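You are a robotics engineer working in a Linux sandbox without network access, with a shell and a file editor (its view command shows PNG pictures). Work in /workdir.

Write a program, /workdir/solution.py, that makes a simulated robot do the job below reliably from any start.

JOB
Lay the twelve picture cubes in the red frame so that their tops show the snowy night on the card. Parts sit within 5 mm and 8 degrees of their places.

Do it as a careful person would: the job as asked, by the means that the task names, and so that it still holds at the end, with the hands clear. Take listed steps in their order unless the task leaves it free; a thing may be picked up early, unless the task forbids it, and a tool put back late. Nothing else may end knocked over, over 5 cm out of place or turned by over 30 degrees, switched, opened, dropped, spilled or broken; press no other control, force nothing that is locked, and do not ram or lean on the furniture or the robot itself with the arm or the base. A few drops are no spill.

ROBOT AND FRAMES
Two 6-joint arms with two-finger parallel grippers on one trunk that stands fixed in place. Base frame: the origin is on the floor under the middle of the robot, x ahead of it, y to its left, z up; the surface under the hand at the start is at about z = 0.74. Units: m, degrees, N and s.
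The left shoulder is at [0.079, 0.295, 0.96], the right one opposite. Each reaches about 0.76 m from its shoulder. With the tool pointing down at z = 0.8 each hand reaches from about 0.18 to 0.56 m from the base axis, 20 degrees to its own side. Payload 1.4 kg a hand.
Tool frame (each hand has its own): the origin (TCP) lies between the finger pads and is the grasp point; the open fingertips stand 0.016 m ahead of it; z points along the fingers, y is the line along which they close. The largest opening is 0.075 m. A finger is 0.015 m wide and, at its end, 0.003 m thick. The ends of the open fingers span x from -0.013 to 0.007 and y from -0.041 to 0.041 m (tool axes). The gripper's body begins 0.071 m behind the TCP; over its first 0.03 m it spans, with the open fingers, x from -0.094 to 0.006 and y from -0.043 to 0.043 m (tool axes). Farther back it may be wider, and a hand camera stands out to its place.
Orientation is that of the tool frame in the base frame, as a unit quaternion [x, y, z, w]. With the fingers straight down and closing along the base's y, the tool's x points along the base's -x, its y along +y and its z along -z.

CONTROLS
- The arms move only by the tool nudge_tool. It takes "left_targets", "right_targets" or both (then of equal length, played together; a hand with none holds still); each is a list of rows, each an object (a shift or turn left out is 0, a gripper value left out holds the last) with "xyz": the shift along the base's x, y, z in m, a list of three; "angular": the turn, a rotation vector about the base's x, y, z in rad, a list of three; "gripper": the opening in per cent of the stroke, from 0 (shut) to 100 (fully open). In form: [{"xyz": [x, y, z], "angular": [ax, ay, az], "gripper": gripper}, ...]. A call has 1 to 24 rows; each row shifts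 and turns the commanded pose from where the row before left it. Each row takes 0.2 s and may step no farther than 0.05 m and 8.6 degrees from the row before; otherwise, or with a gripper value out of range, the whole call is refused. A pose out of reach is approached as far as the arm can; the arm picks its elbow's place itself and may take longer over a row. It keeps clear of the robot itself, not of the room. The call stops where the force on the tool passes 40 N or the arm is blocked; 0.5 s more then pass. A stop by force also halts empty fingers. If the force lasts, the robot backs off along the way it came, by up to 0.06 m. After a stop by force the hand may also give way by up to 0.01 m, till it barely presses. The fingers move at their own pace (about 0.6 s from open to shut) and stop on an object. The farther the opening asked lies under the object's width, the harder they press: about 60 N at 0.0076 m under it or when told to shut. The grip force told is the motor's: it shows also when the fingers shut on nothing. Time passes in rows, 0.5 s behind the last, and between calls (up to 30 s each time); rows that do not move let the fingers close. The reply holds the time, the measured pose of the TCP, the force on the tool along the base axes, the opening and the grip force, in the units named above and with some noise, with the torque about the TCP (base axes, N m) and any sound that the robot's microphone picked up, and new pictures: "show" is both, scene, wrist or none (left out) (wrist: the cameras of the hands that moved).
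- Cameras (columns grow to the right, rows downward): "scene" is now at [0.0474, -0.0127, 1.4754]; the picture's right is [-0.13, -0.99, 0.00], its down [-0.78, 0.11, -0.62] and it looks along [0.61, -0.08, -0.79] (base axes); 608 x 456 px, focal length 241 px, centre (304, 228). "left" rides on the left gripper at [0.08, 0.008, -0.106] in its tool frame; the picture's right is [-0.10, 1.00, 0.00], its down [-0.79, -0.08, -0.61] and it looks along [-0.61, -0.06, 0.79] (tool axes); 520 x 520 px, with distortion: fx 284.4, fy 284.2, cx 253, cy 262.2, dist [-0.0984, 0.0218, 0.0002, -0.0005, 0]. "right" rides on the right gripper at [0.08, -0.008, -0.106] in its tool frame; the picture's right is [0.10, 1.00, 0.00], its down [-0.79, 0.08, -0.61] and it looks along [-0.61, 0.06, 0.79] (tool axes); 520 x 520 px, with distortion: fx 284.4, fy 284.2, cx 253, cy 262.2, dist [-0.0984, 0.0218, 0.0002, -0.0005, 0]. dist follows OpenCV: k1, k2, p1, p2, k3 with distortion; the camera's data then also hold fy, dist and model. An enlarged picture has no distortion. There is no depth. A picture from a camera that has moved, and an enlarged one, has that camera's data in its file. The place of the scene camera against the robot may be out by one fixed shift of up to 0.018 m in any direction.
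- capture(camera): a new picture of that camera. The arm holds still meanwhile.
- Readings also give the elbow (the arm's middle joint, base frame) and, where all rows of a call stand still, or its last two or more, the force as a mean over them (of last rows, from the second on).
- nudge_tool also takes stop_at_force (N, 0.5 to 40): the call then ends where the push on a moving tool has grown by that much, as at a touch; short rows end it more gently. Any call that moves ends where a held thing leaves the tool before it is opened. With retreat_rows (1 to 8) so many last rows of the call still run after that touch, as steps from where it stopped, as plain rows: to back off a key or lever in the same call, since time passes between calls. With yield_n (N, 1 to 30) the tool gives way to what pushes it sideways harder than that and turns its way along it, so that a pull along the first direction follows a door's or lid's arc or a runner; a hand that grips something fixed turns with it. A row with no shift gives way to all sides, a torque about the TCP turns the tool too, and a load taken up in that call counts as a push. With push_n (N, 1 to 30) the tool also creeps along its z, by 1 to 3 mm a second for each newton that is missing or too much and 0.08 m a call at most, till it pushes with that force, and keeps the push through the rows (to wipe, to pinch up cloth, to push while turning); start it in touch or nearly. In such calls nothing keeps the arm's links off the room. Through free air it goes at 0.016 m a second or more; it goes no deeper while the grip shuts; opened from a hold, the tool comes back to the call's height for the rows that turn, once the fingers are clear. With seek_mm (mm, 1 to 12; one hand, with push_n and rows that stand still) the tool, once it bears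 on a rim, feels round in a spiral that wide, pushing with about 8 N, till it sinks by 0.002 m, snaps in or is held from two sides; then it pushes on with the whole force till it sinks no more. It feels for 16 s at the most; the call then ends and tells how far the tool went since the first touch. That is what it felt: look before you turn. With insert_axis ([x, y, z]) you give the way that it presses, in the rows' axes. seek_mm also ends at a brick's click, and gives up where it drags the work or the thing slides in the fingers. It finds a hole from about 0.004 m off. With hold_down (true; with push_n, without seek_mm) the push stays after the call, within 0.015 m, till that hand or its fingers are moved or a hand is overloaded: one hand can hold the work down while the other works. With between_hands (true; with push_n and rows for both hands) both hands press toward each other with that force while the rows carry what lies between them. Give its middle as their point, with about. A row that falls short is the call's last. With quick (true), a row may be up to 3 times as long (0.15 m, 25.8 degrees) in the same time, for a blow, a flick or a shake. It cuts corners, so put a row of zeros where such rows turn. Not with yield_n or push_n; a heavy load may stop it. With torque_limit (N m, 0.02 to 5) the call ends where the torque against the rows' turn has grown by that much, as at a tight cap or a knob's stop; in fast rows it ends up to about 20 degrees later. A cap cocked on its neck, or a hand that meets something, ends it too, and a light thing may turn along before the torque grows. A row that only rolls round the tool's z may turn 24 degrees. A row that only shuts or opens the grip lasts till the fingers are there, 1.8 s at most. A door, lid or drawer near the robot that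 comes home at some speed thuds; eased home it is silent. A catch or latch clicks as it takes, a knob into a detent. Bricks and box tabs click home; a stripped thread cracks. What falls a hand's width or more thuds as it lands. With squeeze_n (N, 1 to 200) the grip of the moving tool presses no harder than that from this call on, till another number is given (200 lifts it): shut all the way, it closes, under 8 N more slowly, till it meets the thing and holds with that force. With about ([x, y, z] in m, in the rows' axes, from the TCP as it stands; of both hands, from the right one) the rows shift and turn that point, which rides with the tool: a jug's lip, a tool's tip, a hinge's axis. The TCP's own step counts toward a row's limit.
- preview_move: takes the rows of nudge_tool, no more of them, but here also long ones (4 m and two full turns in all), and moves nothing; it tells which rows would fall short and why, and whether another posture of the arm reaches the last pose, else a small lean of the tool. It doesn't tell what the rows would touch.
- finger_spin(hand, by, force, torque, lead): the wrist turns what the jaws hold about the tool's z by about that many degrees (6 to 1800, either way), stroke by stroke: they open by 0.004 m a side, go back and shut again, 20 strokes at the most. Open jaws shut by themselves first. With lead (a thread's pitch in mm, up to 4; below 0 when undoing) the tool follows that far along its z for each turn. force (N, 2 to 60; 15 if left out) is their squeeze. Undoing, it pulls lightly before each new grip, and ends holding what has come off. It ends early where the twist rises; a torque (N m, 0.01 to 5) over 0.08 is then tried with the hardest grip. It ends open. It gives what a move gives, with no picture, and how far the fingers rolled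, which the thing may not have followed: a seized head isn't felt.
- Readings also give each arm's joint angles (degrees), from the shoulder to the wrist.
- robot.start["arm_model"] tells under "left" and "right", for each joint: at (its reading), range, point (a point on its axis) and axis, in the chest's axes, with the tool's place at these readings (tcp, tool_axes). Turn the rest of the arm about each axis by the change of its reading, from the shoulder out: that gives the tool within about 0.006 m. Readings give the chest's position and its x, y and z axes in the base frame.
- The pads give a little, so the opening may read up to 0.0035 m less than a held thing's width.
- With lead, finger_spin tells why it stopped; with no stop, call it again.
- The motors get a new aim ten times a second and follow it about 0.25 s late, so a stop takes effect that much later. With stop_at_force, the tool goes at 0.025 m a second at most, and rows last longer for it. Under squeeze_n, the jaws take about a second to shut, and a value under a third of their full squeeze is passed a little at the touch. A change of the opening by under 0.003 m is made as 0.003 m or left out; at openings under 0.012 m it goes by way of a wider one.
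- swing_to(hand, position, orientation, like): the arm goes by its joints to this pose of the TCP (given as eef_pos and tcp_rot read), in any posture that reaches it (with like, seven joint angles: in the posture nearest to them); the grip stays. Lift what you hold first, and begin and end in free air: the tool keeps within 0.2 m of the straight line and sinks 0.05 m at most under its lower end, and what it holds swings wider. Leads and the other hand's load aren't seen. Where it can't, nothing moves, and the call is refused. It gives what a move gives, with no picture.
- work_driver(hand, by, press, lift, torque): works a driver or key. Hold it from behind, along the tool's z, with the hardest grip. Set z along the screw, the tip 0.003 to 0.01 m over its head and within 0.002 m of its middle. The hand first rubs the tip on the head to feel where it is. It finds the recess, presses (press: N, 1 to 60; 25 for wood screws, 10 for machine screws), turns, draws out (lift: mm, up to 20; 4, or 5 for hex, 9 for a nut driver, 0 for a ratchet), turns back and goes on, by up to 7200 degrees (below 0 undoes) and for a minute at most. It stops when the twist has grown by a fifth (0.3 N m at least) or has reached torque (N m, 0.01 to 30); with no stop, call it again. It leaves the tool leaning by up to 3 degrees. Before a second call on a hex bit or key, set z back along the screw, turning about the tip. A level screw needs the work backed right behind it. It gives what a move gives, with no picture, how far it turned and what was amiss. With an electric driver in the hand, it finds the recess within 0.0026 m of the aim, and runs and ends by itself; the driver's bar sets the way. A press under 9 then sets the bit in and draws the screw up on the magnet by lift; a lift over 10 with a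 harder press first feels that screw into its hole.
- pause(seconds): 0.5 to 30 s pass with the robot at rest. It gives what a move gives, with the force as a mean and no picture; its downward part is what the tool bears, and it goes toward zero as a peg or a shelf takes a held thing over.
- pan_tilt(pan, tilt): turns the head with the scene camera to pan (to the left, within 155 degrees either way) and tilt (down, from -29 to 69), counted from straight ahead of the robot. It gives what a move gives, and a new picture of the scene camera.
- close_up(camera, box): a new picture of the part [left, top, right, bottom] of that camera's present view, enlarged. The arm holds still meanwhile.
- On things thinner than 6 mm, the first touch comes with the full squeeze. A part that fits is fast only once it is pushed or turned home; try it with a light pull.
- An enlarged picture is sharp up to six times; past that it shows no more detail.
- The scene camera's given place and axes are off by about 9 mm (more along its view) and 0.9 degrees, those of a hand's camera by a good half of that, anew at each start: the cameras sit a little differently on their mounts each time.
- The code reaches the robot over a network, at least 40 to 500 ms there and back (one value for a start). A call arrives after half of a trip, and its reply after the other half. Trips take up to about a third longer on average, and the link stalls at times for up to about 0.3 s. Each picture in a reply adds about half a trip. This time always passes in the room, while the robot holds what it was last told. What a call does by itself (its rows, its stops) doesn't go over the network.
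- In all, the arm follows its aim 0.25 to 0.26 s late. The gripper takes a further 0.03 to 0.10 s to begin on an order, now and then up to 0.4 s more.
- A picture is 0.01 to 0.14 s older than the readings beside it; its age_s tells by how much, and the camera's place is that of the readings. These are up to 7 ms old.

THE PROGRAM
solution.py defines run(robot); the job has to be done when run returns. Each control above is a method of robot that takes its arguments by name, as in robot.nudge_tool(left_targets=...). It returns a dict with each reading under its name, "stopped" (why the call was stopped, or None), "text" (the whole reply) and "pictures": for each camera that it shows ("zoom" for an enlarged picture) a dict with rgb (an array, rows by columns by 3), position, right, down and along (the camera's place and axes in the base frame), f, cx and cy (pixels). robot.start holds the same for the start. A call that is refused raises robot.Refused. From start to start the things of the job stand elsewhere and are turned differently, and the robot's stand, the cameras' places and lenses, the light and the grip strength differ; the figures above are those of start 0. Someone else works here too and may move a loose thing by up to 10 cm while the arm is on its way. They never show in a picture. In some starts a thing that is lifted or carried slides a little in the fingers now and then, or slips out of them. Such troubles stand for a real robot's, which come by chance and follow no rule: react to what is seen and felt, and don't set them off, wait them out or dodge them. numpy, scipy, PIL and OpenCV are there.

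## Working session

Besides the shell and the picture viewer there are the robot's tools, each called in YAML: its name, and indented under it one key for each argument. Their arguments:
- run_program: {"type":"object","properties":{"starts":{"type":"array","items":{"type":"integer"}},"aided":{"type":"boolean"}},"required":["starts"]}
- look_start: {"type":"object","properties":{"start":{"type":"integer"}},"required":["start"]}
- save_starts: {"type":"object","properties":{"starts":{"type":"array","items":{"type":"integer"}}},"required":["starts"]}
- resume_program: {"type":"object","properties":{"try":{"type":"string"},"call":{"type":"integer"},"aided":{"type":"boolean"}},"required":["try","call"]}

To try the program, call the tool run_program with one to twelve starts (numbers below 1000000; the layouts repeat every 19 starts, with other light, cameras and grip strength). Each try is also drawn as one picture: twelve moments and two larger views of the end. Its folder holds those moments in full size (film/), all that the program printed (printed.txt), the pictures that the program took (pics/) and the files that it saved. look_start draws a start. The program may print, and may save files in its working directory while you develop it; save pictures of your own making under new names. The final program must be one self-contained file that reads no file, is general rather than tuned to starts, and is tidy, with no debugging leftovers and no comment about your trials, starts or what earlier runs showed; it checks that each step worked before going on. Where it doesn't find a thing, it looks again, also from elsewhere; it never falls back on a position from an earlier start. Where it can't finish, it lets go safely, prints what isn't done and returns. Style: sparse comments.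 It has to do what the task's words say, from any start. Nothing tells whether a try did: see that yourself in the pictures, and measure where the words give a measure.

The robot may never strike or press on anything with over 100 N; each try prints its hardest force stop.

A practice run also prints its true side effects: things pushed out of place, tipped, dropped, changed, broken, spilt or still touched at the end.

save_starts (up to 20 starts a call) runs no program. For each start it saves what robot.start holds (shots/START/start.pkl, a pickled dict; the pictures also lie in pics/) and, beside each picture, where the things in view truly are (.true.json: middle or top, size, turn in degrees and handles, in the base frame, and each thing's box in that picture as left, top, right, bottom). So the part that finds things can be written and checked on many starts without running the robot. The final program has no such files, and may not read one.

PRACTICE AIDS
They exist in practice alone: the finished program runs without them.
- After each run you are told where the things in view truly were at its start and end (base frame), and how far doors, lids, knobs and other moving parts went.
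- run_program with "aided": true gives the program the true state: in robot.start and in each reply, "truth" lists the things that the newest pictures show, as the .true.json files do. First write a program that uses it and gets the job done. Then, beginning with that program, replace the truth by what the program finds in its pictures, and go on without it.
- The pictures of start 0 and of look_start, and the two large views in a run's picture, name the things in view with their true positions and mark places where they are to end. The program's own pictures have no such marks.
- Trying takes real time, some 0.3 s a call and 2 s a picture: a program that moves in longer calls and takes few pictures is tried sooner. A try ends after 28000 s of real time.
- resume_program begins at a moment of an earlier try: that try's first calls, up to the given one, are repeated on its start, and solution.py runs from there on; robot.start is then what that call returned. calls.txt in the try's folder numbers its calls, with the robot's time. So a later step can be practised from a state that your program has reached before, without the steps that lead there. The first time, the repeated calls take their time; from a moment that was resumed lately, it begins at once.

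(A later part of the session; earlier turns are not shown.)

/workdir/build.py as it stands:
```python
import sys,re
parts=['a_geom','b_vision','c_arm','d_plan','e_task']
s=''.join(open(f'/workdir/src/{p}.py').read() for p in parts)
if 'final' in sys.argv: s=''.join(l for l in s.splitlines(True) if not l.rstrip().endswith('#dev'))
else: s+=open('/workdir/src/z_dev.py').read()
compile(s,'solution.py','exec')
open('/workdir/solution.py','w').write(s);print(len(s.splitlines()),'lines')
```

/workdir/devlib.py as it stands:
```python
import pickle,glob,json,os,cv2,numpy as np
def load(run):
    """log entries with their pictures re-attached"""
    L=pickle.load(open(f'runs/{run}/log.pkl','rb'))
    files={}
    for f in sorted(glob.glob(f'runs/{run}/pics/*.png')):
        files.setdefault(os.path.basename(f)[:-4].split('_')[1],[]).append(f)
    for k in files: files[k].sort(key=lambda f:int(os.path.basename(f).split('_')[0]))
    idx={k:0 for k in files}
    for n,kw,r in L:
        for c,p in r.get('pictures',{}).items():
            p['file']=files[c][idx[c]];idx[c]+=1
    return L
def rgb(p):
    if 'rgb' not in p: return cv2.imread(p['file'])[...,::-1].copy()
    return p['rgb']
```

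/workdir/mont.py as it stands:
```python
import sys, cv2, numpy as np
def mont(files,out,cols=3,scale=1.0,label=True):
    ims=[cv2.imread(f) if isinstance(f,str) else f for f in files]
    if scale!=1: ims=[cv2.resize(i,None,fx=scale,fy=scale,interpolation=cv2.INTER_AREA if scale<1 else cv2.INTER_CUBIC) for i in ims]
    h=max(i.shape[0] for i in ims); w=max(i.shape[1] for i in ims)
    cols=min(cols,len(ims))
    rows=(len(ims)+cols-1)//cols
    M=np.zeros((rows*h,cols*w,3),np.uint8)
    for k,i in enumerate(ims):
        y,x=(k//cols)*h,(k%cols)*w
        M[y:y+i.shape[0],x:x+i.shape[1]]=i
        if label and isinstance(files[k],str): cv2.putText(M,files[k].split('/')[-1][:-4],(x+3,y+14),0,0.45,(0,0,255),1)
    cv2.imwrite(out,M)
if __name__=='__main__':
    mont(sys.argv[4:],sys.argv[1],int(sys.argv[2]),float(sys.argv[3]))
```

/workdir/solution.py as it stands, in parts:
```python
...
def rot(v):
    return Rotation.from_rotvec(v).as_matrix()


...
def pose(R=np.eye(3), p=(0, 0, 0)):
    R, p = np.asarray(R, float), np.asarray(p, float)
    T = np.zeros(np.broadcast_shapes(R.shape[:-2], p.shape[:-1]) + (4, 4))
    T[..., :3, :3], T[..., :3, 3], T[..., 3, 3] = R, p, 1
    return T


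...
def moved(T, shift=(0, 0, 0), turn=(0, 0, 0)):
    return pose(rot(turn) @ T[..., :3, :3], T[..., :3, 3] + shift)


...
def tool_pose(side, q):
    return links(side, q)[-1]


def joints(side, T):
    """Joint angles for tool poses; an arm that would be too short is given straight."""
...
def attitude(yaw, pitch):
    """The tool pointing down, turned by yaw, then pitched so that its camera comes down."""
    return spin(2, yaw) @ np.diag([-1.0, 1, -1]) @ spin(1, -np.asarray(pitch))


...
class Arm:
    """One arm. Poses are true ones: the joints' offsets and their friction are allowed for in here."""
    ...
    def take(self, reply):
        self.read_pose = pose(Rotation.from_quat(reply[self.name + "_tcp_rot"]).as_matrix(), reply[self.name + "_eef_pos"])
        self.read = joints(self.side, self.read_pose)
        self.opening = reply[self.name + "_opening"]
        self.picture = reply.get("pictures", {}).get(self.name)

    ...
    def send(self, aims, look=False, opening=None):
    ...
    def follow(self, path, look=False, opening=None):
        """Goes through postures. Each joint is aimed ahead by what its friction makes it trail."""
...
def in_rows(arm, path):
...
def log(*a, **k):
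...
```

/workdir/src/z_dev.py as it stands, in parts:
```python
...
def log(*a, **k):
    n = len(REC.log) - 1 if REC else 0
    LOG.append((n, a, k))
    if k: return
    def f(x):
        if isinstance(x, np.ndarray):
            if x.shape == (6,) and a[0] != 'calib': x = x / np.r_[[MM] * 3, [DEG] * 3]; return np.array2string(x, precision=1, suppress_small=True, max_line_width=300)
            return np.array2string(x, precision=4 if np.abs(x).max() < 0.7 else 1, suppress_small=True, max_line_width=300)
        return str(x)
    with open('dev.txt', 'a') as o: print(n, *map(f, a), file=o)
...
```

```bash
cd /workdir && sed -i "s/    LOG.append((n, a, k))/    a = tuple(str(x) if isinstance(x, Exception) else x for x in a); LOG.append((n, a, k))/" src/z_dev.py && cut -c1-170 runs/006_start2/dev.txt | head -120
```

```text
15 cubes [(0, [0.408, 0.018]), (10, [0.297, -0.22]), (9, [0.479, 0.018]), (6, [0.557, -0.445]), (3, [0.45, 0.215]), (11, [0.405, -0.529]), (7, [0.412, -0.3]), (5, [0.533,
16 frame 0.76 [ 16.4 -30.8   7.5  -5.9  -2.4  -2.4]
17 frame 0.74 [1.7 4.2 4.1 0.2 0.1 0.4]
18 frame 0.67 [-3.   0.1  7.8  1.1 -0.5  1.3]
19 frame 0.77 [-3.2  1.5  4.5  0.6 -0.5  0.5]
20 frame 0.69 [-1.  -0.1  4.5  0.6  0.3  0.4]
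21 frame 0.8 [-1.1 -0.2  2.7  0.3  0.3  0.1]
23 frame 0.58 [15.6  4.3  4.3  2.3 -0.2 -0.1]
24 frame 0.85 [ 3.2  0.4  1.8  0.2 -1.5 -0.3]
25 frame 0.74 [ 1.1 -2.3  1.2 -0.2  0.9 -0.4]
26 frame 0.57 [ 2.3  0.8 -0.2  0.9  0.1 -0.1]
27 frame 0.84 [ 2.1  0.4 -0.1  0.8  1.4 -0.3]
28 frame 0.61 [ 1.9  2.3 -1.4  0.3 -0.8  1. ]
28 calib [0.0038 0.004  0.007 ] [-0.7  0.2  0.8  3.   1.2  0.6] [-0.002   0.0002 -0.0014  0.0049  0.0136 -0.0038] [ 0.9 -0.4  1.1  0.5  1.6 -0.2] [-0.002   0.004   0.0012
 [ 0.2 -1.9 -4.3 -3.7  0.2 -2.   0.7 -0.4 -1.1 -1.4  0.4 -1.6  1.6 -0.8 -0.4 -0.2  1.2  0.2 -0.6  0.5  0.8  0.  -0.3  0.4 -1.   1.4  1.5 -0.   0.2  0.4 -1.1  0.9  1.7 -0.
 -0.3 -0.3  0.1 -0.2  0.7  1.7 -0.8  0.7  0.5 -0.6  0.3 -0.8  1.6  0.2  0.2  0.1 -0.2  0.1 -0.1 -0.1  0. ]
28 STEP 3 right 1.39 [0.451  0.2185] 45 None
29 sight 3 0.85 0.95 [-9.1  2.3  3.1  0.6  0.1  0.2]
30 sight 3 0.48 0.74 [ 0.6 -1.4 -0.5  0.4 -0.1 -0. ]
30 TROUBLE a cube is not where it was
46 frame 0.75 [ 0.  -0.  -0.1  0.   0.   0. ]
46 cubes [(0, [0.411, 0.021]), (10, [0.301, -0.217]), (9, [0.481, 0.022]), (6, [0.563, -0.441]), (11, [0.412, -0.526]), (5, [0.535, 0.086]), (3, [0.451, 0.219]), (7, [0.4
46 survey seated []
46 STEP 3 right 1.38 [0.451  0.2186] 45 None
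48 sight 3 0.88 0.95 [-8.   2.1  2.9  0.7  0.2 -0.6]
49 sight 3 0.48 0.73 [-0.4 -1.2 -0.3  0.6 -0.2  0.7]
49 TROUBLE a cube is not where it was
65 frame 0.75 [-0.   0.  -0.1  0.   0.   0. ]
65 cubes [(10, [0.301, -0.217]), (9, [0.481, 0.022]), (0, [0.411, 0.021]), (6, [0.563, -0.441]), (11, [0.412, -0.526]), (7, [0.417, -0.297]), (5, [0.535, 0.086]), (3, [0.
65 survey seated []
65 STEP 3 right 1.38 [0.451  0.2186] 45 None
67 sight 3 0.9 0.95 [-8.2  2.4  2.9  0.8  0.2 -0.6]
68 sight 3 0.44 0.71 [-0.3 -1.2  0.2  0.5 -0.1  0.7]
68 TROUBLE a cube is not where it was
84 frame 0.75 [ 0.   0.  -0.1  0.   0.   0. ]
84 cubes [(10, [0.301, -0.217]), (0, [0.411, 0.021]), (9, [0.481, 0.022]), (6, [0.563, -0.441]), (11, [0.412, -0.526]), (3, [0.451, 0.219]), (7, [0.417, -0.297]), (5, [0.
84 survey seated []
84 STEP 3 right 1.38 [0.4511 0.2186] 45 None
86 sight 3 0.87 0.94 [-8.2  1.9  3.   0.8  0.3 -0.4]
87 sight 3 0.5 0.72 [-0.3 -0.6 -0.3  0.5 -0.3  0.3]
87 miss [ -0.4  -0.  -19.2   0.9  -0.3   0.3]
88 sight 3 0.95 0.42 [ 2.1 -2.3  0.1  0.4 -0.2  0.3]
88 miss [-0.2 -3.5 -4.4 -0.  -0.2  0.2]
89 sight 3 0.94 0.0 [ 0.8 -0.7  2.  -0.   0.  -0.6]
89 miss [ 3.1  0.9  8.5  0.6 -0.3 -0.4]
90 sight 3 0.93 0.34 [ 0.2  0.3  0.7  0.1 -0.1  0.5]
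90 miss [ 0.3 -0.7 -0.5  0.  -0.2  0.5]
92 hold 3 0.87 0.21 0.0387 [0.0111 0.     0.0237] [-0.6  0.   0.6 -0.1 -0.   0.5]
93 hold 3 0.85 0.29 0.0387 [0.0112 0.0001 0.0233] [ 0.1  0.1 -0.3 -0.2  0.6  0. ]
93 frame 0.55 [-0.7  1.1  1.5  0.3  0.4  0.1]
93   at [0.1 3.2] 69.1 [ 0.7 -1.7  0.2]
93   go [4. 4.] 29.0
94 hold 3 0.9 0.21 0.0387 [0.0114 0.0003 0.0229] [ 0.2  0.1 -0.4  0.1 -0.1 -0.1]
94 frame 0.47 [-0.4  0.1 -0.6  0.   0.1 -0.2]
94   at [3.8 2.7] 29.7 [ 0.6072 -0.1381 -0.1598]
94   go [3. 3.] 8.0
95 hold 3 0.81 0.22 0.0387 [0.0112 0.0002 0.023 ] [-0.2 -0.1  0.1 -0.1 -0.3 -0.1]
95 frame 0.39 [ 0.1 -0.4 -0.1  0.  -0.  -0. ]
95   at [4.4 7. ] 8.7 [-1.   0.5  0.5]
95   go [-0.3 -0.3] 8.0
96 hold 3 0.79 0.18 0.0387 [0.0116 0.0002 0.0224] [ 0.4  0.  -0.6  0.  -0.  -0. ]
96 frame 0.43 [ 0.5  0.3  0.2  0.  -0.  -0. ]
96   at [ 1.2 -0.9] 8.8 [0.009  0.6179 0.1436]
98 frame 0.59 [ 0.6 -0.6  0.6 -0.1 -0.   0.3]
98 PLACED 3 0.91 0.75 [ 0.4 -0.6  0.9  0.6 -0.   0.2]
98 STEP 2 right 0.69 [ 0.5878 -0.0704] 35 None
99 sight 2 0.64 0.96 [-0.9  5.9 -0.5  0.3 -0.2 -0.4]
100 sight 2 0.68 0.9 [-0.8 -0.3 -0.   0.2 -0.1 -0.5]
100 miss [ -1.4  -0.2 -23.6   0.3  -0.2  -0.8]
101 sight 2 0.46 0.6 [-1.1 -1.4  1.5  0.1  0.1  0.7]
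101 TROUBLE a cube is not where it was
116 frame 0.79 [ 0.2 -0.4 -0.2  0.   0.   0. ]
116 cubes [(10, [0.301, -0.217]), (0, [0.411, 0.021]), (9, [0.481, 0.022]), (6, [0.563, -0.441]), (11, [0.412, -0.526]), (5, [0.535, 0.086]), (7, [0.417, -0.297]), (4, [0
116 survey seated [3]
116 STEP 2 right 0.69 [ 0.5878 -0.0704] 35 None
117 sight 2 0.65 0.96 [-1.2  5.6 -0.1  0.1 -0.2 -0.9]
118 sight 2 0.68 0.89 [-0.4  0.3 -0.4  0.3 -0.1 -0.5]
118 miss [  0.8  -0.8 -22.5   0.4  -0.4  -1.1]
119 sight 2 0.5 0.7 [ 0.5 -3.1  0.9  0.1  0.1  0.3]
119 TROUBLE a cube is not where it was
134 frame 0.78 [-0.  -0.  -0.1  0.   0.  -0. ]
134 cubes [(0, [0.411, 0.021]), (10, [0.301, -0.217]), (9, [0.481, 0.022]), (6, [0.563, -0.441]), (11, [0.412, -0.526]), (5, [0.535, 0.086]), (7, [0.417, -0.297]), (4, [0
134 survey seated [3]
146 frame 0.79 [ 0.1  0.  -0.1  0.   0.  -0. ]
146 cubes [(10, [0.301, -0.217]), (9, [0.481, 0.022]), (0, [0.411, 0.021]), (6, [0.563, -0.441]), (11, [0.412, -0.526]), (7, [0.417, -0.297]), (5, [0.535, 0.086]), (4, [0
146 survey seated [3]
```

```bash
cd /workdir && for s in 5 28; do grep -E "STEP|TROUBLE|PLACED|survey" runs/006_start$s/dev.txt | cut -c1-150; done
```

```text
29 STEP 0 left 0.0 [0.4561 0.4323] 0 None
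31 TROUBLE a cube is not where it was
46 survey seated []
46 STEP 0 left 0.0 [0.501  0.4039] 0 None
60 PLACED 0 0.92 0.72 [1.  1.8 1.2 4.7 0.6 1.5]
60 TROUBLE the cube does not sit in its place
75 survey seated [0]
75 STEP 4 right 1.75 [ 0.5588 -0.1478] 10 [ 0.4 -0.   0.8]
86 STEP 4 left 0.0 [ 0.3886 -0.0378] 0 None
102 PLACED 4 0.7 0.4 [ 2.5  0.4  0.4  1.2  1.9 -0.3]
102 STEP 1 right 3.24 [ 0.3636 -0.3483] 50 [ 0.3 -0.1  0.8]
113 TROUBLE a cube is not where it was
128 survey seated [0]
128 STEP 1 left 0.0 [ 0.2796 -0.1185] 0 None
137 TROUBLE the cube does not go down beside its neighbours
152 survey seated [0]
164 survey seated [0]
30 STEP 8 left 3.3 [0.4895 0.1761] 50 [0.5 0.2 0.8]
43 STEP 8 left 0.23 [0.512  0.2022] 20 None
56 PLACED 8 0.97 0.82 [ 0.3  1.2  1.1  0.1  1.  -0.4]
56 STEP 9 left 0.06 [0.2689 0.1941] 10 None
72 PLACED 9 0.98 0.94 [-0.3  0.9  2.2 -1.6 -0.6 -0.2]
72 STEP 4 right 0.21 [ 0.3124 -0.148 ] 15 None
87 PLACED 4 0.98 0.88 [ 1.   1.2 -0.8 -0.4  1.4 -0.2]
87 STEP 5 left 0.2 [0.3464 0.4115] 15 None
102 PLACED 5 0.89 0.96 [ 1.5  0.8  0.4 -0.  -0.  -0.1]
102 STEP 10 left 0.56 [0.6074 0.1406] 30 None
117 PLACED 10 0.98 0.97 [-0.7  0.3 -0.6 -0.   0.2 -1.4]
117 STEP 6 right 0.37 [ 0.5727 -0.2196] 25 None
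120 TROUBLE a cube is not where it was
135 survey seated [4, 5, 8, 9, 10]
135 STEP 6 right 1.75 [ 0.5307 -0.2949] 15 [ 0.5 -0.3  0.8]
146 STEP 6 right 0.01 [ 0.5096 -0.2824] 5 None
157 TROUBLE the cube does not go down beside its neighbours
172 survey seated [4, 5, 8, 9, 10]
172 STEP 11 left 2.62 [0.616 0.066] 35 [0.5 0.1 0.8]
182 STEP 11 left 0.05 [0.5118 0.1186] 0 None
200 PLACED 11 0.97 0.99 [ 0.3 -0.5  0.5 -0.1 -0.   0.1]
200 STEP 0 right 3.25 [ 0.6392 -0.0297] 50 [ 0.3 -0.2  0.8]
203 TROUBLE a cube is not where it was
218 survey seated [4, 5, 8, 9, 10, 11]
218 STEP 0 right 3.25 [ 0.6393 -0.0297] 50 [ 0.3 -0.2  0.8]
220 TROUBLE a cube is not where it was
235 survey seated [4, 5, 8, 9, 10, 11]
235 STEP 0 right 3.25 [ 0.6393 -0.0297] 50 [ 0.3 -0.2  0.8]
237 TROUBLE a cube is not where it was
252 survey seated [4, 5, 8, 9, 10, 11]
264 survey seated [4, 5, 8, 9, 10, 11]
```

```bash
cd /workdir && cat > show.py <<'E'
"""show.py run cols scale call... : pictures of these calls"""
import sys,pickle,cv2,numpy as np,os
from devlib import *
from mont import mont
run=sys.argv[1];L=load(run)
try: D=pickle.load(open(f'runs/{run}/dev.pkl','rb'))
except Exception: D=[]
ims=[]
for c in sys.argv[4:]:
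    raw=c.endswith('r');c=int(c.rstrip('r'))
    while not L[c][2].get('pictures'): c-=1
    for p in L[c][2]['pictures'].values():
        im=cv2.imread(p['file']);s=float(sys.argv[3]);im=cv2.resize(im,None,fx=s,fy=s,interpolation=cv2.INTER_CUBIC if s>1 else cv2.INTER_AREA)
        for n,a,k in D:
            if n==c and a[0]=='draw' and not raw:
                for u in k['uv']:
                    if np.abs(u).max()<3000: cv2.circle(im,tuple((((u+.5)*s-.5)*16).astype(int)),8,k['col'],-1,cv2.LINE_AA,4)
        cv2.putText(im,str(c),(3,16),0,0.6,(0,0,255),1);ims.append(im)
mont(ims,'v/a.png',int(sys.argv[2]))
E
python3 show.py 006_start2 3 1 30 88 93 95 101 98
```

```text
(no output)
```

View /workdir/v/a.png

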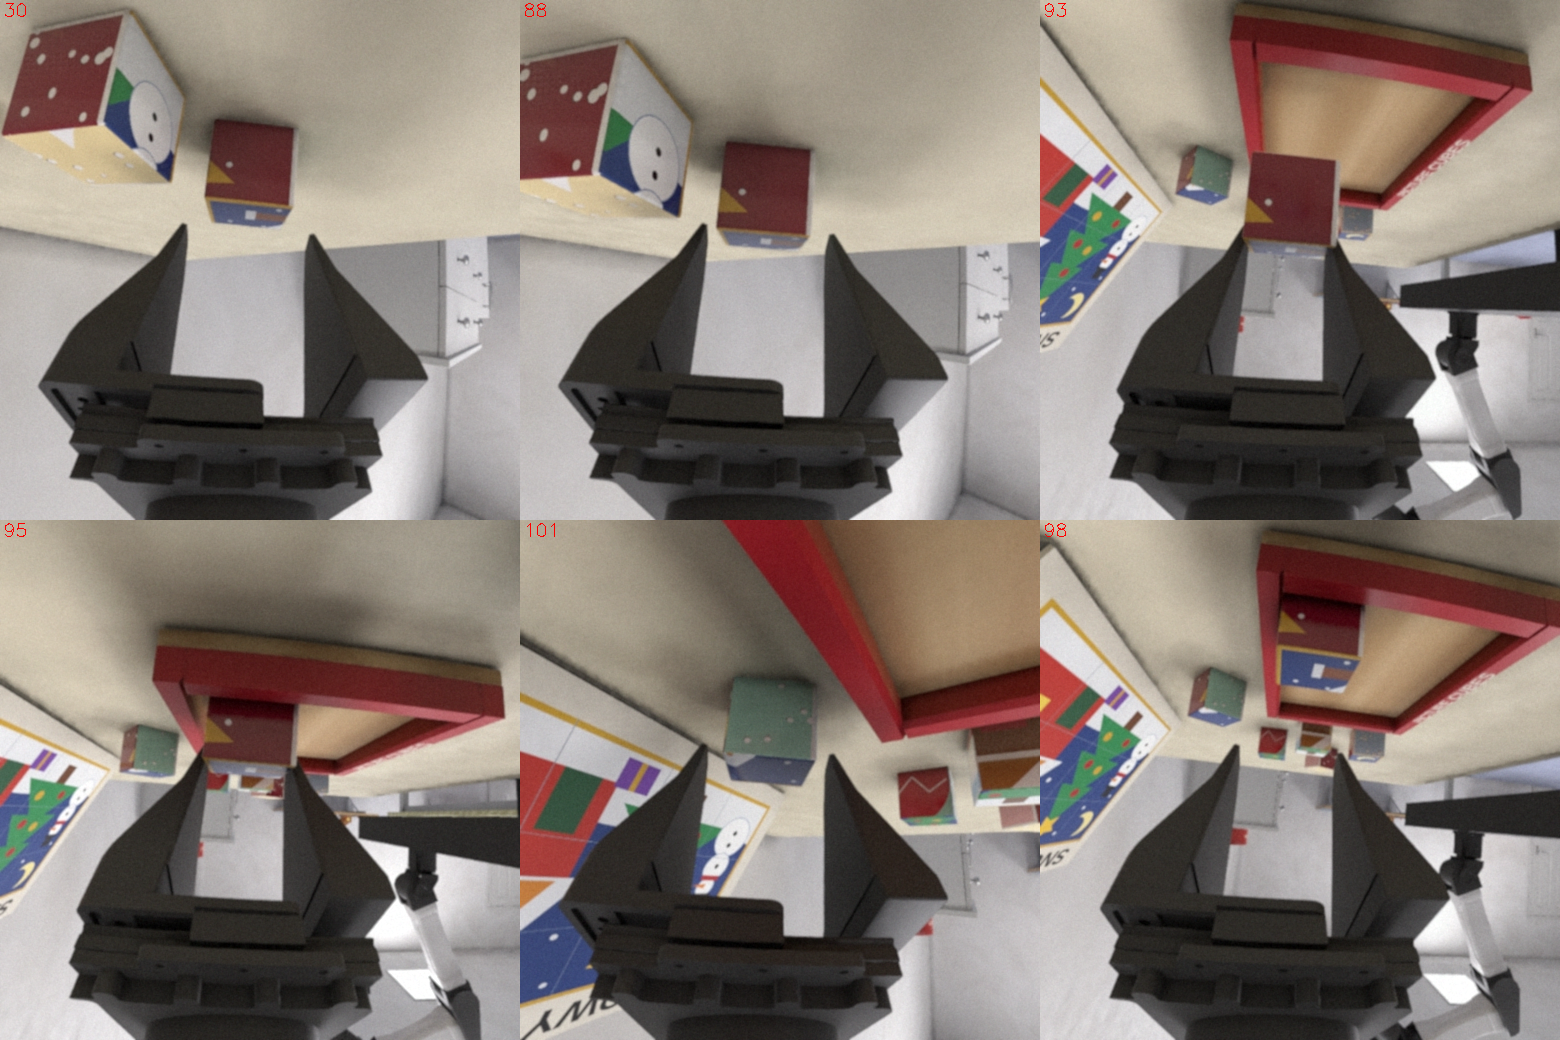

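```bash
cd /workdir && awk '$1>=46 && $1<=60 || $1>=86 && $1<=113 || $1>=128 && $1<=137' runs/006_start5/dev.txt | grep -vE "cubes|miss" | cut -c1-130; python3 show.py 006_start5 3 1 60 97 102 113 135 137
```

```text
46 frame 0.88 [ 0.  0.  0. -0. -0.  0.]
46 survey seated []
46 STEP 0 left 0.0 [0.501  0.4039] 0 None
47 sight 0 1.0 0.97 [ 2.7  4.6  1.   0.2 -0.4  1. ]
48 sight 0 0.97 0.96 [-0.3 -0.8  0.4 -0.  -0.3 -0.2]
49 sight 0 0.98 0.9 [ 0.3 -1.8  0.4 -0.   0.  -0.3]
51 hold 0 0.96 0.82 0.0389 [-0.0021 -0.      0.0251] [-0.1 -0.   0.2 -0.1  0.1  0.3]
53 hold 0 0.99 0.78 0.0389 [-0.0017  0.0002  0.0246] [ 0.4  0.2 -0.5 -0.4  0.   0.1]
53 frame 0.68 [ 0.1  0.4  0.4 -0.5  0.5 -0.2]
53   at [4.9 6.7] 71.2 [0.5751 0.0705 0.2642]
53   go [4. 4.] 29.0
54 hold 0 1.0 0.79 0.0389 [-0.0017  0.0002  0.0246] [-0. -0. -0. -0. -0. -0.]
54 frame 0.6 [ 0.5  2.  -0.4 -0.2  0.1  0.3]
54   at [6.  4.3] 29.6 [ 0.6652  0.218  -0.0453]
54   go [3. 3.] 8.0
55 hold 0 0.9 0.8 0.0389 [-0.0016  0.0002  0.0247] [ 0.2 -0.   0.1  0.   0.5 -0.1]
55 frame 0.67 [ 0.2 -0.8 -0.3 -0.  -0.   0.1]
55   at [0.7 4.4] 10.4 [-0.4  1.2 -0.1]
55   go [-0.3 -0.3] 8.0
56 hold 0 0.91 0.8 0.0389 [-0.0015  0.0002  0.0247] [ 0.1  0.  -0.  -0.1  0.1 -0. ]
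56 frame 0.66 [ 0.3 -0.  -0.1 -0.1 -0.  -0. ]
56   at [0.3 3.8] 10.5 [-0.5  0.9 -0. ]
56   go [-0.3 -0.3] 8.0
57 hold 0 0.91 0.8 0.0389 [-0.0015  0.0002  0.0247] [ 0.  0.  0. -0.  0. -0.]
57 frame 0.66 [ 0.3 -0.1 -0.3  0.1  0.  -0. ]
57   at [-0.5  3. ] 10.9 [-0.7  0.2  0.2]
57   go [-0.3 -0.3] 8.0
58 hold 0 0.91 0.8 0.0389 [-0.0016  0.0002  0.0247] [-0.1 -0.   0.   0.  -0.1  0. ]
58 frame 0.69 [ 0.4  0.8 -0.1  0.1 -0.  -0.1]
58   at [-1.   2.3] 11.0 [-0.4448  0.1207  0.2359]
60 frame 0.77 [-0.2 -0.5  0.5  0.   0.1  0.2]
60 PLACED 0 0.92 0.72 [1.  1.8 1.2 4.7 0.6 1.5]
60 TROUBLE the cube does not sit in its place
86 sight 4 0.96 0.96 [ 1.2 -0.3 -0.4  0.  -0.   0.3]
86 STEP 4 left 0.0 [ 0.3886 -0.0378] 0 None
89 sight 4 0.97 0.98 [-0.2 -1.2  1.  -0.1  0.2 -0. ]
90 sight 4 0.98 0.95 [ 1.4  1.5  0.1 -0.3  0.2  0.4]
91 sight 4 0.88 0.85 [-0.1  0.   0.4 -0.1 -0.  -0.2]
93 hold 4 0.95 0.69 0.0389 [-0.0019  0.0001  0.0242] [ 0.4  0.1  0.3 -0.2  0.3  0.3]
94 hold 4 0.97 0.81 0.0389 [-0.0019  0.0001  0.0242] [-0.1 -0.1  0.   0.1 -0.1 -0. ]
94 frame 0.85 [ 2.1 -0.5 -1.   0.2 -0.   0.4]
94   at [5.2 3.7] 71.2 [ 0.6802 -0.6511  0.0432]
94   go [4.  7.1] 55.0
95 hold 4 0.97 0.81 0.0389 [-0.002   0.      0.0242] [-0.  -0.1 -0.   0.1 -0.   0.1]
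95 frame 0.81 [-1.7 -0.4  0.3  0.1 -0.1 -0.2]
95   at [3.3 6.8] 53.5 [-0.6539 -0.0719 -0.1219]
95   go [4.  7.1] 29.0
96 hold 4 0.98 0.81 0.0389 [-0.0021 -0.      0.0244] [-0.1 -0.   0.2  0.1  0.1 -0. ]
96 frame 0.77 [-0.5 -0.1  0.1 -0.2 -0.1 -0.2]
96   at [3.8 6.4] 28.2 [-0.5769  0.3059  0.3035]
96   go [3.  6.1] 21.5
97 hold 4 0.98 0.82 0.0389 [-0.0021 -0.      0.0245] [-0.  -0.   0.1  0.1  0.1 -0. ]
97 frame 0.74 [ 0.7  1.3  0.  -0.  -0.2  0.1]
97   at [3.5 6.1] 21.9 [-0.1833  0.1954  0.0681]
97   go [-0.3 -0.3] 21.5
98 hold 4 0.98 0.81 0.0389 [-0.0021 -0.0001  0.0245] [-0.  -0.1  0.1  0.2 -0.   0. ]
98 frame 0.5 [ 0.3  1.3  0.5  0.  -0.1 -0.2]
98   at [3.5 0.1] 21.0 [-0.1793 -0.2917  0.1498]
98   go [-0.3 -0.3] 21.5
99 hold 4 0.98 0.81 0.0389 [-0.0021 -0.      0.0243] [ 0.1  0.1 -0.3 -0.2 -0.2  0. ]
99 frame 0.72 [1.2 1.  1.6 0.2 0.4 0. ]
99   at [-0.2  2.1] 19.7 [ 0.6443 -0.1735 -0.1842]
99   go [-0.3 -0.3] 21.5
100 hold 4 0.98 0.82 0.0389 [-0.0021 -0.0001  0.0245] [-0.  -0.   0.2  0.   0.2 -0. ]
100 frame 0.71 [-0.8  0.2 -0.3 -0.   0.2  0. ]
100   at [-0.7  1. ] 23.0 [-0.3772  0.3882 -0.0486]
102 frame 0.85 [-0.3 -1.6 -1.2 -0.2  0.2 -0.1]
102 PLACED 4 0.7 0.4 [ 2.5  0.4  0.4  1.2  1.9 -0.3]
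102 STEP 1 right 3.24 [ 0.3636 -0.3483] 50 [ 0.3 -0.1  0.8]
104 sight 1 0.98 0.8 [-3.9 -0.3 -2.2 -0.4  0.1 -0.6]
105 sight 1 0.98 0.78 [-0.1  0.4 -0.  -0.2  0.  -0.1]
106 sight 1 1.0 0.73 [-0.5  0.2  0.4  0.   0.  -0.6]
108 hold 1 0.92 0.79 0.0392 [-0.0044 -0.0002  0.0105] [-0.1 -0.2 -0.5 -0.2 -1.   0.1]
109 hold 1 0.71 0.52 0.0392 [-0.004  -0.0002  0.0104] [ 0.3 -0.  -0.2  0.   0.5 -0.1]
113 sight 1 0.43 0.39 [ 2.1  0.3 -0.1 -0.   0.   2.4]
113 TROUBLE a cube is not where it was
128 frame 0.91 [-0.8 -1.3 -0.2  0.1  0.   0.1]
128 survey seated [0]
128 STEP 1 left 0.0 [ 0.2796 -0.1185] 0 None
130 sight 1 0.97 0.9 [-0.1 -0.9  1.7 -0.1 -0.1 -0.2]
131 sight 1 0.99 0.79 [ 1.7  1.2  0.1 -0.1  0.1  0.3]
132 sight 1 0.87 0.52 [-0.1  1.1 -1.  -0.1  0.2  0.2]
134 hold 1 0.78 0.5 0.0389 [-0.0016  0.0001  0.0217] [ 0.2  0.1 -1.5 -0.4  0.  -0. ]
135 hold 1 0.96 0.69 0.0389 [-0.0016  0.0002  0.0218] [-0.1  0.   0.1 -0.1  0.  -0. ]
135 frame 0.7 [ 1.5  2.3  0.9  0.3 -0.   0.2]
135   at [5.6 4.6] 67.9 [ 0.3465 -0.641  -0.1774]
135   go [4.7 4. ] 55.0
136 hold 1 0.98 0.69 0.0389 [-0.0017  0.0002  0.0218] [-0. -0.  0.  0.  0. -0.]
136 frame 0.7 [-0.4  0.3 -0.6  0.1  0.1  0. ]
136   at [4.  4.5] 55.5 [-0.3938 -0.0003  0.1932]
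136   go [4.7 4. ] 29.0
137 hold 1 0.99 0.7 0.0389 [-0.0017  0.0002  0.0218] [ 0. -0.  0.  0.  0.  0.]
137 frame 0.74 [-0.4 -0.8 -0.4 -0.  -0.  -0.1]
137   at [5.6 2.6] 48.1 [0.4883 0.2622 0.0636]
137 TROUBLE the cube does not go down beside its neighbours
```

View /workdir/v/a.png

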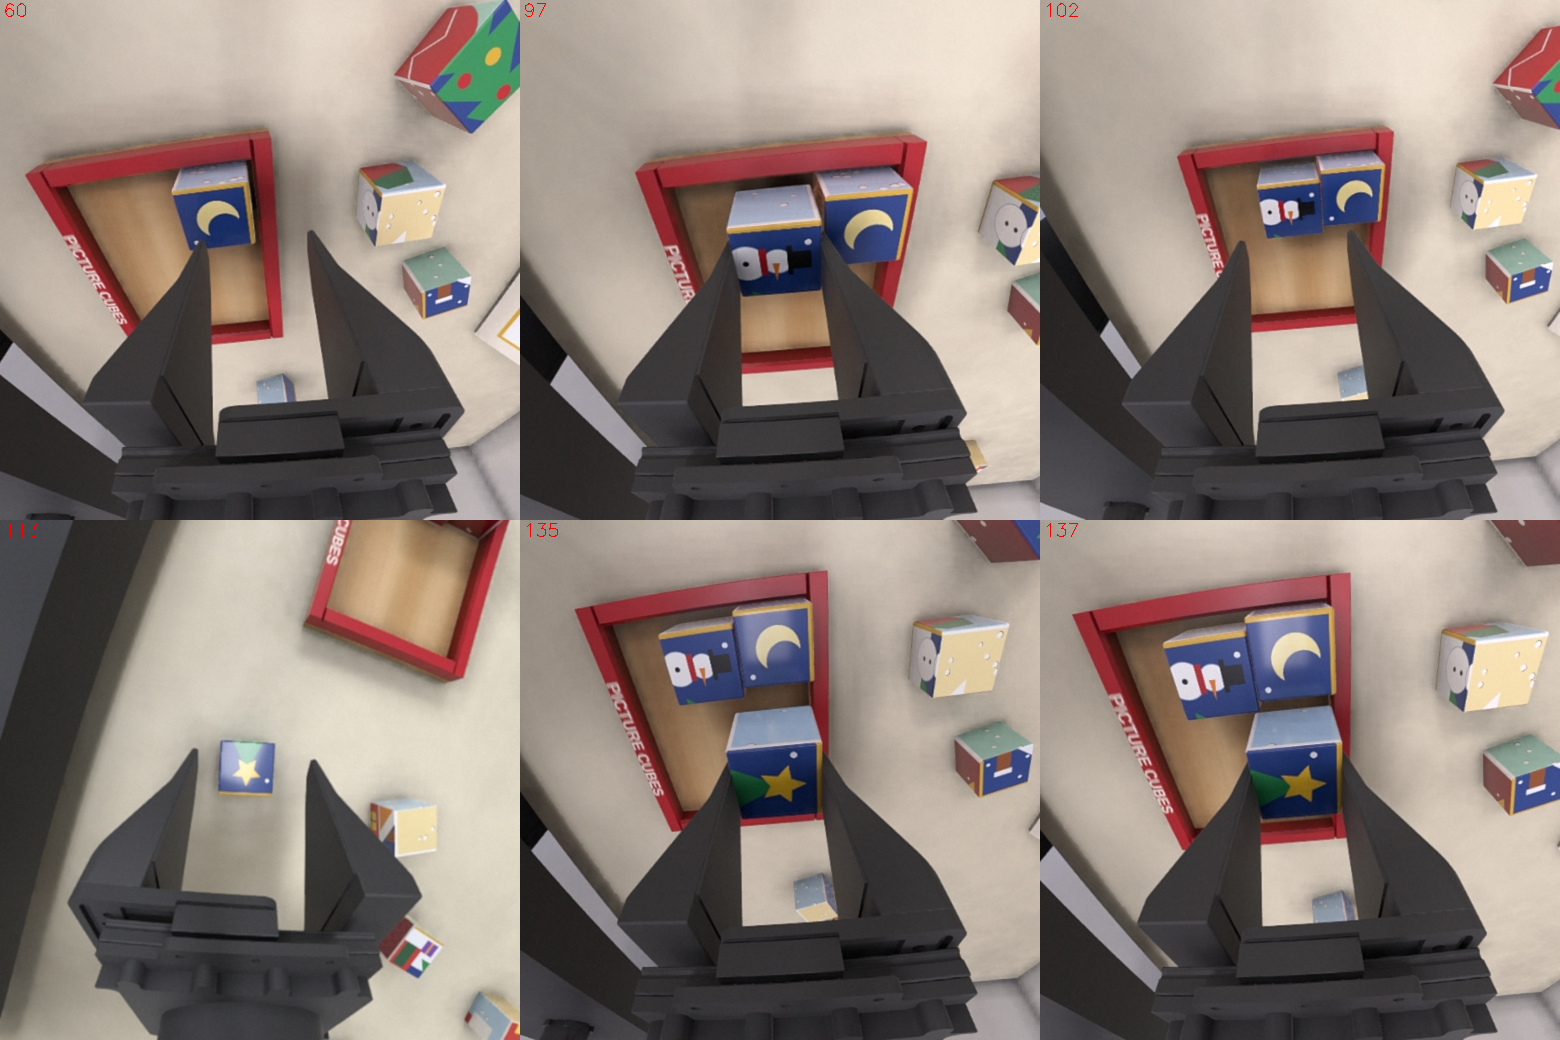

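```bash
cd /workdir && awk '$1>=146 && $1<=157' runs/006_start28/dev.txt | grep -vE "cubes|miss" | cut -c1-130; python3 show.py 006_start28 3 1 120 156 157
```

```text
146 sight 6 0.89 0.96 [ 0.  -3.2 -1.8 -0.2  0.1 -9.7]
146 STEP 6 right 0.01 [ 0.5096 -0.2824] 5 None
148 sight 6 0.97 0.98 [-0.3 -2.4 -1.8 -0.3  0.4 -1.5]
149 sight 6 0.98 0.95 [ 0.  -0.2 -1.9 -0.2  0.1 -0.1]
150 sight 6 0.93 0.9 [ 0.1  1.7 -0.5 -0.3 -0.1 -0. ]
152 hold 6 0.83 0.81 0.0391 [ 0.0007 -0.0002  0.0222] [ 1.  -0.2 -1.6  0.5  0.4  0.3]
154 hold 6 0.85 0.5 0.0391 [ 0.0009 -0.0002  0.0219] [ 0.2 -0.  -0.3  0.1 -0.2  0.1]
154 frame 0.8 [-0.1  2.3 -0.4  0.4 -0.3  0.1]
154   at [1.1 2.1] 75.2 [-0.8  0.5 -0.3]
154   go [4.  5.1] 55.0
155 hold 6 0.83 0.62 0.0391 [ 0.0009 -0.0002  0.0218] [ 0.  -0.  -0.1 -0.1 -0.1  0. ]
155 frame 0.77 [ 0.2 -0.5  0.   0.  -0.  -0. ]
155   at [7.9 8.9] 49.5 [ 0.8 -0.6 -0. ]
155   go [4.  5.1] 55.0
156 hold 6 0.85 0.56 0.0391 [ 0.0008 -0.0002  0.0221] [-0.1  0.   0.3 -0.   0.2  0.1]
156 frame 0.77 [ 1.3 -1.3  0.2  0.   0.1 -0.3]
156   at [4.5 3.9] 57.1 [ 0.2621 -0.333   0.1975]
156   go [4.  5.1] 29.0
157 hold 6 0.86 0.53 0.0391 [ 0.0008 -0.0002  0.0222] [-0.   0.   0.1  0.   0.  -0. ]
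157 frame 0.75 [-0.6 -0.2 -1.3 -0.1  0.1 -0.1]
157   at [2.5 1.4] 49.3 [-0.5213  0.4499  0.0917]
157 TROUBLE the cube does not go down beside its neighbours
```

View /workdir/v/a.png

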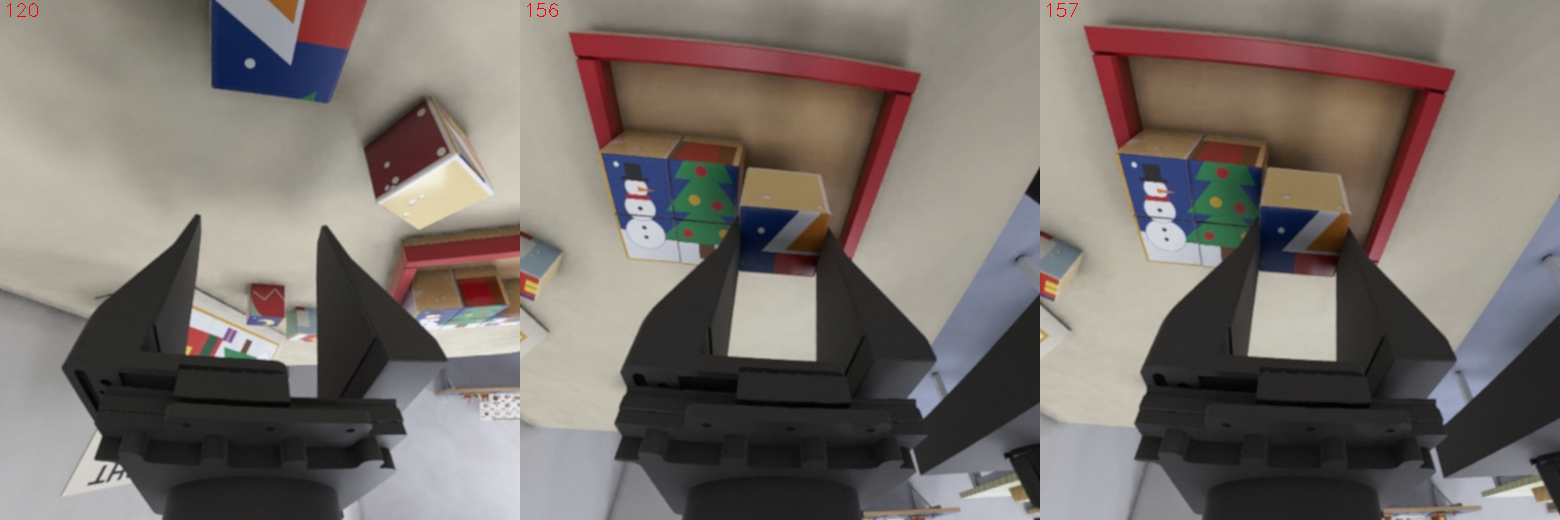

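```bash
cd /workdir && cat > fr.py <<'E'
from solution import *
import pickle,sys
np.set_printoptions(precision=2,suppress=True,linewidth=200)
def moves(run,name):
    L=pickle.load(open(f'runs/{run}/log.pkl','rb'));side=1 if name=='left' else -1
    rp=lambda r:pose(Rotation.from_quat(r[name+'_tcp_rot']).as_matrix(),r[name+'_eef_pos'])
    aim=rp(L[0][2]);read=joints(side,aim);out=[]
    for i,(n,kw,r) in enumerate(L):
        if name+'_targets' in kw:
            A=[aim]
            for row in kw[name+'_targets']: A.append(moved(A[-1],row['xyz'],row['angular']))
            aim=A[-1];new=joints(side,rp(r))
            out.append(dict(i=i,aims=joints(side,np.array(A)),before=read,read=new,r=r));read=new
    return out
if __name__=='__main__':
    for m in moves('006_start28','right'):
        if 147<=m['i']<=157 or 73<=m['i']<=87:
            print(m['i'],len(m['aims']),'dcmd',np.degrees(m['aims'][-1]-m['aims'][0]),'dread',np.degrees(m['read']-m['before']),'lead',np.degrees(m['aims'][-1]-m['read']))
E
python3 fr.py
```

```text
74 16 dcmd [ 40.23  35.33  39.1  -27.96  10.41  41.73] dread [ 39.49  34.18  39.14 -27.73   9.24  41.04] lead [ 0.24  0.93  0.17 -0.57  0.28  0.35]
75 6 dcmd [  0.52   6.1    5.74 -12.85   0.87   0.28] dread [  0.41   6.57   5.23 -12.42   0.52   0.21] lead [ 0.35  0.46  0.67 -1.01  0.63  0.42]
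76 4 dcmd [ 0.26  3.48  2.48 -6.58  0.48  0.07] dread [ 0.44  3.42  2.83 -6.85  0.94  0.21] lead [ 0.18  0.52  0.33 -0.74  0.17  0.29]
77 4 dcmd [0. 0. 0. 0. 0. 0.] dread [-0.    0.05  0.03 -0.18  0.07 -0.02] lead [ 0.18  0.47  0.29 -0.57  0.11  0.3 ]
78 6 dcmd [  0.   -12.14  -8.    18.15   0.     0.  ] dread [ -0.04 -11.15  -6.76  17.16  -0.05  -0.11] lead [ 0.22 -0.52 -0.94  0.42  0.16  0.41]
79 9 dcmd [  2.29  43.43 -63.18  22.41  -1.93  -1.41] dread [  2.17  42.01 -63.25  22.73  -1.56  -0.7 ] lead [ 0.34  0.89 -0.87  0.1  -0.21 -0.3 ]
80 4 dcmd [-0.78 -2.19  5.85 -5.72 -0.28 -0.2 ] dread [-0.28 -0.22  3.42 -3.87 -0.12 -0.08] lead [-0.16 -1.08  1.57 -1.76 -0.36 -0.42]
81 3 dcmd [-0.32 -0.39  1.   -0.71 -0.27 -0.26] dread [-0.34 -0.12  1.72 -1.44 -0.37 -0.42] lead [-0.15 -1.35  0.85 -1.02 -0.26 -0.26]
82 3 dcmd [ 0.05 -0.25 -2.5   2.18  1.1   1.16] dread [-0.04 -0.02 -1.6   1.5   0.42  0.38] lead [-0.06 -1.57 -0.04 -0.34  0.41  0.52]
83 6 dcmd [ 0.56  3.46  4.66 -5.98 -0.97  0.11] dread [ 0.43  1.25  4.41 -5.95 -0.23  0.43] lead [ 0.07  0.64  0.21 -0.37 -0.32  0.21]
84 3 dcmd [ 0.1   1.56 -2.43  1.19  0.93 -0.98] dread [ 0.02  1.49 -0.89  0.42  0.22 -0.16] lead [ 0.15  0.71 -1.32  0.4   0.38 -0.61]
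85 4 dcmd [ 0.26  1.58 -3.38  1.34 -0.92  1.01] dread [ 0.25  1.76 -4.06  2.2  -0.15  0.25] lead [ 0.17  0.53 -0.64 -0.46 -0.4   0.15]
86 4 dcmd [0. 0. 0. 0. 0. 0.] dread [-0.01  0.02 -0.04  0.02 -0.   -0.01] lead [ 0.17  0.5  -0.6  -0.48 -0.39  0.16]
87 5 dcmd [ 0.   -4.51 -6.71  9.36  0.    0.  ] dread [ 0.   -2.98 -6.75  8.57 -0.01 -0.08] lead [ 0.17 -1.03 -0.56  0.31 -0.39  0.24]
147 25 dcmd [ -4.03  -1.15  -0.46   3.    12.34 142.76] dread [ -3.89  -0.51  -1.66   3.62  11.72 142.12] lead [-0.09 -1.04 -0.35  0.33  0.38  0.66]
148 10 dcmd [-1.12 -0.34 -0.14  0.87  3.41 41.6 ] dread [-1.24 -0.67 -0.01  1.02  3.4  41.97] lead [ 0.03 -0.7  -0.47  0.18  0.38  0.29]
149 6 dcmd [ 0.01  4.85  7.2  -9.67  0.24  1.36] dread [-0.02  3.68  5.76 -8.64  0.34  1.08] lead [ 0.07  0.47  0.97 -0.85  0.28  0.58]
150 5 dcmd [ 0.43  2.14  1.98 -4.29  0.1   0.48] dread [ 0.23  2.1   2.33 -4.39 -0.02  0.48] lead [ 0.27  0.51  0.63 -0.74  0.4   0.58]
151 4 dcmd [0. 0. 0. 0. 0. 0.] dread [-0.03  0.09  0.14 -0.31  0.08  0.04] lead [ 0.3   0.42  0.49 -0.43  0.32  0.54]
152 6 dcmd [ 0.   -7.08 -7.77 12.97  0.    0.  ] dread [ 0.05 -5.6  -6.36 12.07  0.23  0.15] lead [ 0.25 -1.06 -0.91  0.48  0.08  0.39]
153 25 dcmd [  35.51   -0.44   -0.04   -4.63   -8.15 -112.8 ] dread [  35.53   -0.87   -0.17   -4.02   -7.68 -112.01] lead [ 0.24 -0.64 -0.78 -0.14 -0.39 -0.4 ]
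154 9 dcmd [  8.86  -0.11  -0.01  -0.92  -1.86 -27.99] dread [  8.85  -0.41   0.24  -1.24  -1.8  -28.15] lead [ 0.24 -0.34 -1.03  0.19 -0.45 -0.25]
155 5 dcmd [ 0.12  2.84  3.73 -2.83  0.81 -0.17] dread [ 0.2   1.55  3.52 -3.13  0.33 -0.04] lead [ 0.16  0.94 -0.83  0.49  0.03 -0.38]
156 3 dcmd [-0.43 -1.67 -1.92  1.17 -0.74 -0.14] dread [-0.3   0.08 -2.14  1.39 -0.34 -0.27] lead [ 0.03 -0.81 -0.61  0.27 -0.36 -0.24]
157 6 dcmd [-0.11  3.05  4.53 -6.58  0.64  0.7 ] dread [ 0.09  0.16  1.75 -2.96  0.13  0.28] lead [-0.16  2.08  2.17 -3.35  0.15  0.17]
```

```bash
cd /workdir && cat > src/x1.py <<'E'

def _run(robot):
    rng=np.random.default_rng(int(abs(robot.start['left_eef_pos'][0])*1e4))
    arm=Arm(robot,'left')
    T0=pose(attitude(0.3,0.15),(0.40,0.15,0.90));q0=joints(1,T0)
    arm.follow(in_rows(arm,np.linspace(arm.q,q0,30)))
    LAG=np.radians([0.25,0.8,0.65,0.5,0.45,0.4]);out=[];T=T0;q=q0
    for it in range(130):
        kind=it%5
        d=rng.normal(0,0.002,3)-(T[:3,3]-T0[:3,3])*0.2
        if rng.random()<0.4: d[2]+=0.02*(-1 if T[2,3]>T0[2,3] else 1)
        T=moved(T,d);T[:3,:3]=rot(rng.normal(0,0.005,3))@T0[:3,:3];q1=joints(1,T)
        n=[2,8,2,2,5][kind];path=[q+(q1-q)*k/n for k in range(1,n+1)]
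        if kind==2: path+=[q1+a*LAG for a in (2.4,-2.1,1.8,-1.5,1.2,-.9,.6,-.3,0)]
        if kind==3: path+=[q1+a*LAG for a in (1.6,1.6,-1.3,-1.3,1,1,-.7,-.7,.35,.35,0)]
        if kind==4: path+=[q1+a*LAG*np.array([1,1,-1,1,1,1]) for a in (2.4,-2.1,1.8,-1.5,1.2,-.9,.6,-.3,0)]
        before=arm.read;arm.send([tool_pose(1,p) for p in path+path[-1:]]);a=arm.read
        arm.take(robot.pause(seconds=0.7));b=arm.read
        out.append((kind,q,q1,before,a,b));q=q1
    pickle.dump(out,open('x1.pkl','wb'))
E
python3 build.py && cat src/x1.py >> solution.py
```

```text
1538 lines
```

run_program:
  starts: [5,28]
  aided: true

```text
start 5: the program ran to its end; ended at 557 s after 261 calls; force stops 0; side effects: none; picture: runs/007_start5/film.png
truly, at the start (base frame, m): red cube frame middle [0.352, 0.107, 0.752], turned -87.0 degrees; picture cube middle [0.463, 0.428, 0.76], turned 87.0 degrees; picture cube middle [0.357, -0.351, 0.76], turned -116.0 degrees; picture cube middle [0.43, 0.337, 0.76], turned -8.0 degrees; picture cube middle [0.564, 0.074, 0.76], turned -159.0 degrees; picture cube middle [0.556, -0.154, 0.76], turned 38.0 degrees; picture cube middle [0.522, 0.235, 0.76], turned -126.0 degrees; picture cube middle [0.476, -0.392, 0.76], turned -171.0 degrees; picture cube middle [0.426, -0.122, 0.76], turned -65.0 degrees; picture cube middle [0.505, 0.157, 0.76], turned -84.0 degrees; picture cube middle [0.476, -0.224, 0.76], turned 165.0 degrees; picture cube middle [0.64, -0.292, 0.76], turned -2.0 degrees
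truly, at the end (base frame, m): red cube frame middle [0.352, 0.107, 0.752], turned -87.0 degrees; picture cube middle [0.463, 0.428, 0.76], turned 87.0 degrees; picture cube middle [0.357, -0.351, 0.76], turned -116.0 degrees; picture cube middle [0.43, 0.337, 0.76], turned -8.0 degrees; picture cube middle [0.564, 0.074, 0.76], turned -159.0 degrees; picture cube middle [0.556, -0.154, 0.76], turned 38.0 degrees; picture cube middle [0.522, 0.235, 0.76], turned -126.0 degrees; picture cube middle [0.476, -0.392, 0.76], turned -171.0 degrees; picture cube middle [0.426, -0.122, 0.76], turned -65.0 degrees; picture cube middle [0.505, 0.157, 0.76], turned -84.0 degrees; picture cube middle [0.572, 0.429, 0.76], turned 18.0 degrees; picture cube middle [0.476, -0.224, 0.76], turned 165.0 degrees; picture cube middle [0.64, -0.292, 0.76], turned -2.0 degrees; picture card middle [0.753, 0.11, 0.855], turned -89.0 degrees
troubles: [] cpu 1

start 28: the program ran to its end; ended at 595 s after 261 calls; force stops 0; side effects: none; picture: runs/007_start28/film.png
truly, at the start (base frame, m): red cube frame middle [0.405, -0.026, 0.752], turned 172.0 degrees; picture cube middle [0.64, -0.043, 0.76], turned -32.0 degrees; picture cube middle [0.555, -0.356, 0.76], turned -117.0 degrees; picture cube middle [0.616, 0.354, 0.76], turned 157.0 degrees; picture cube middle [0.511, 0.383, 0.76], turned 31.0 degrees; picture cube middle [0.309, -0.154, 0.76], turned 169.0 degrees; picture cube middle [0.354, 0.402, 0.76], turned -13.0 degrees; picture cube middle [0.57, -0.231, 0.76], turned -119.0 degrees; picture cube middle [0.481, -0.213, 0.76], turned -58.0 degrees; picture cube middle [0.492, 0.165, 0.76], turned -115.0 degrees; picture cube middle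 [0.272, 0.187, 0.76], turned 169.0 degrees; picture cube middle [0.611, 0.128, 0.76], turned 175.0 degrees; picture cube middle [0.619, 0.054, 0.76], turned 49.0 degrees
truly, at the end (base frame, m): red cube frame middle [0.405, -0.026, 0.752], turned 172.0 degrees; picture cube middle [0.64, -0.043, 0.76], turned -32.0 degrees; picture cube middle [0.555, -0.356, 0.76], turned -117.0 degrees; picture cube middle [0.616, 0.354, 0.76], turned 157.0 degrees; picture cube middle [0.511, 0.383, 0.76], turned 31.0 degrees; picture cube middle [0.309, -0.154, 0.76], turned 169.0 degrees; picture cube middle [0.354, 0.402, 0.76], turned -13.0 degrees; picture cube middle [0.57, -0.231, 0.76], turned -119.0 degrees; picture cube middle [0.481, -0.213, 0.76], turned -58.0 degrees; picture cube middle [0.492, 0.165, 0.76], turned -115.0 degrees; picture cube middle [0.272, 0.187, 0.76], turned 169.0 degrees; picture cube middle [0.611, 0.128, 0.76], turned 175.0 degrees; picture cube middle [0.619, 0.054, 0.76], turned 49.0 degrees; picture card middle [0.784, 0.046, 0.855], turned -85.0 degrees
troubles: [] cpu 1
```

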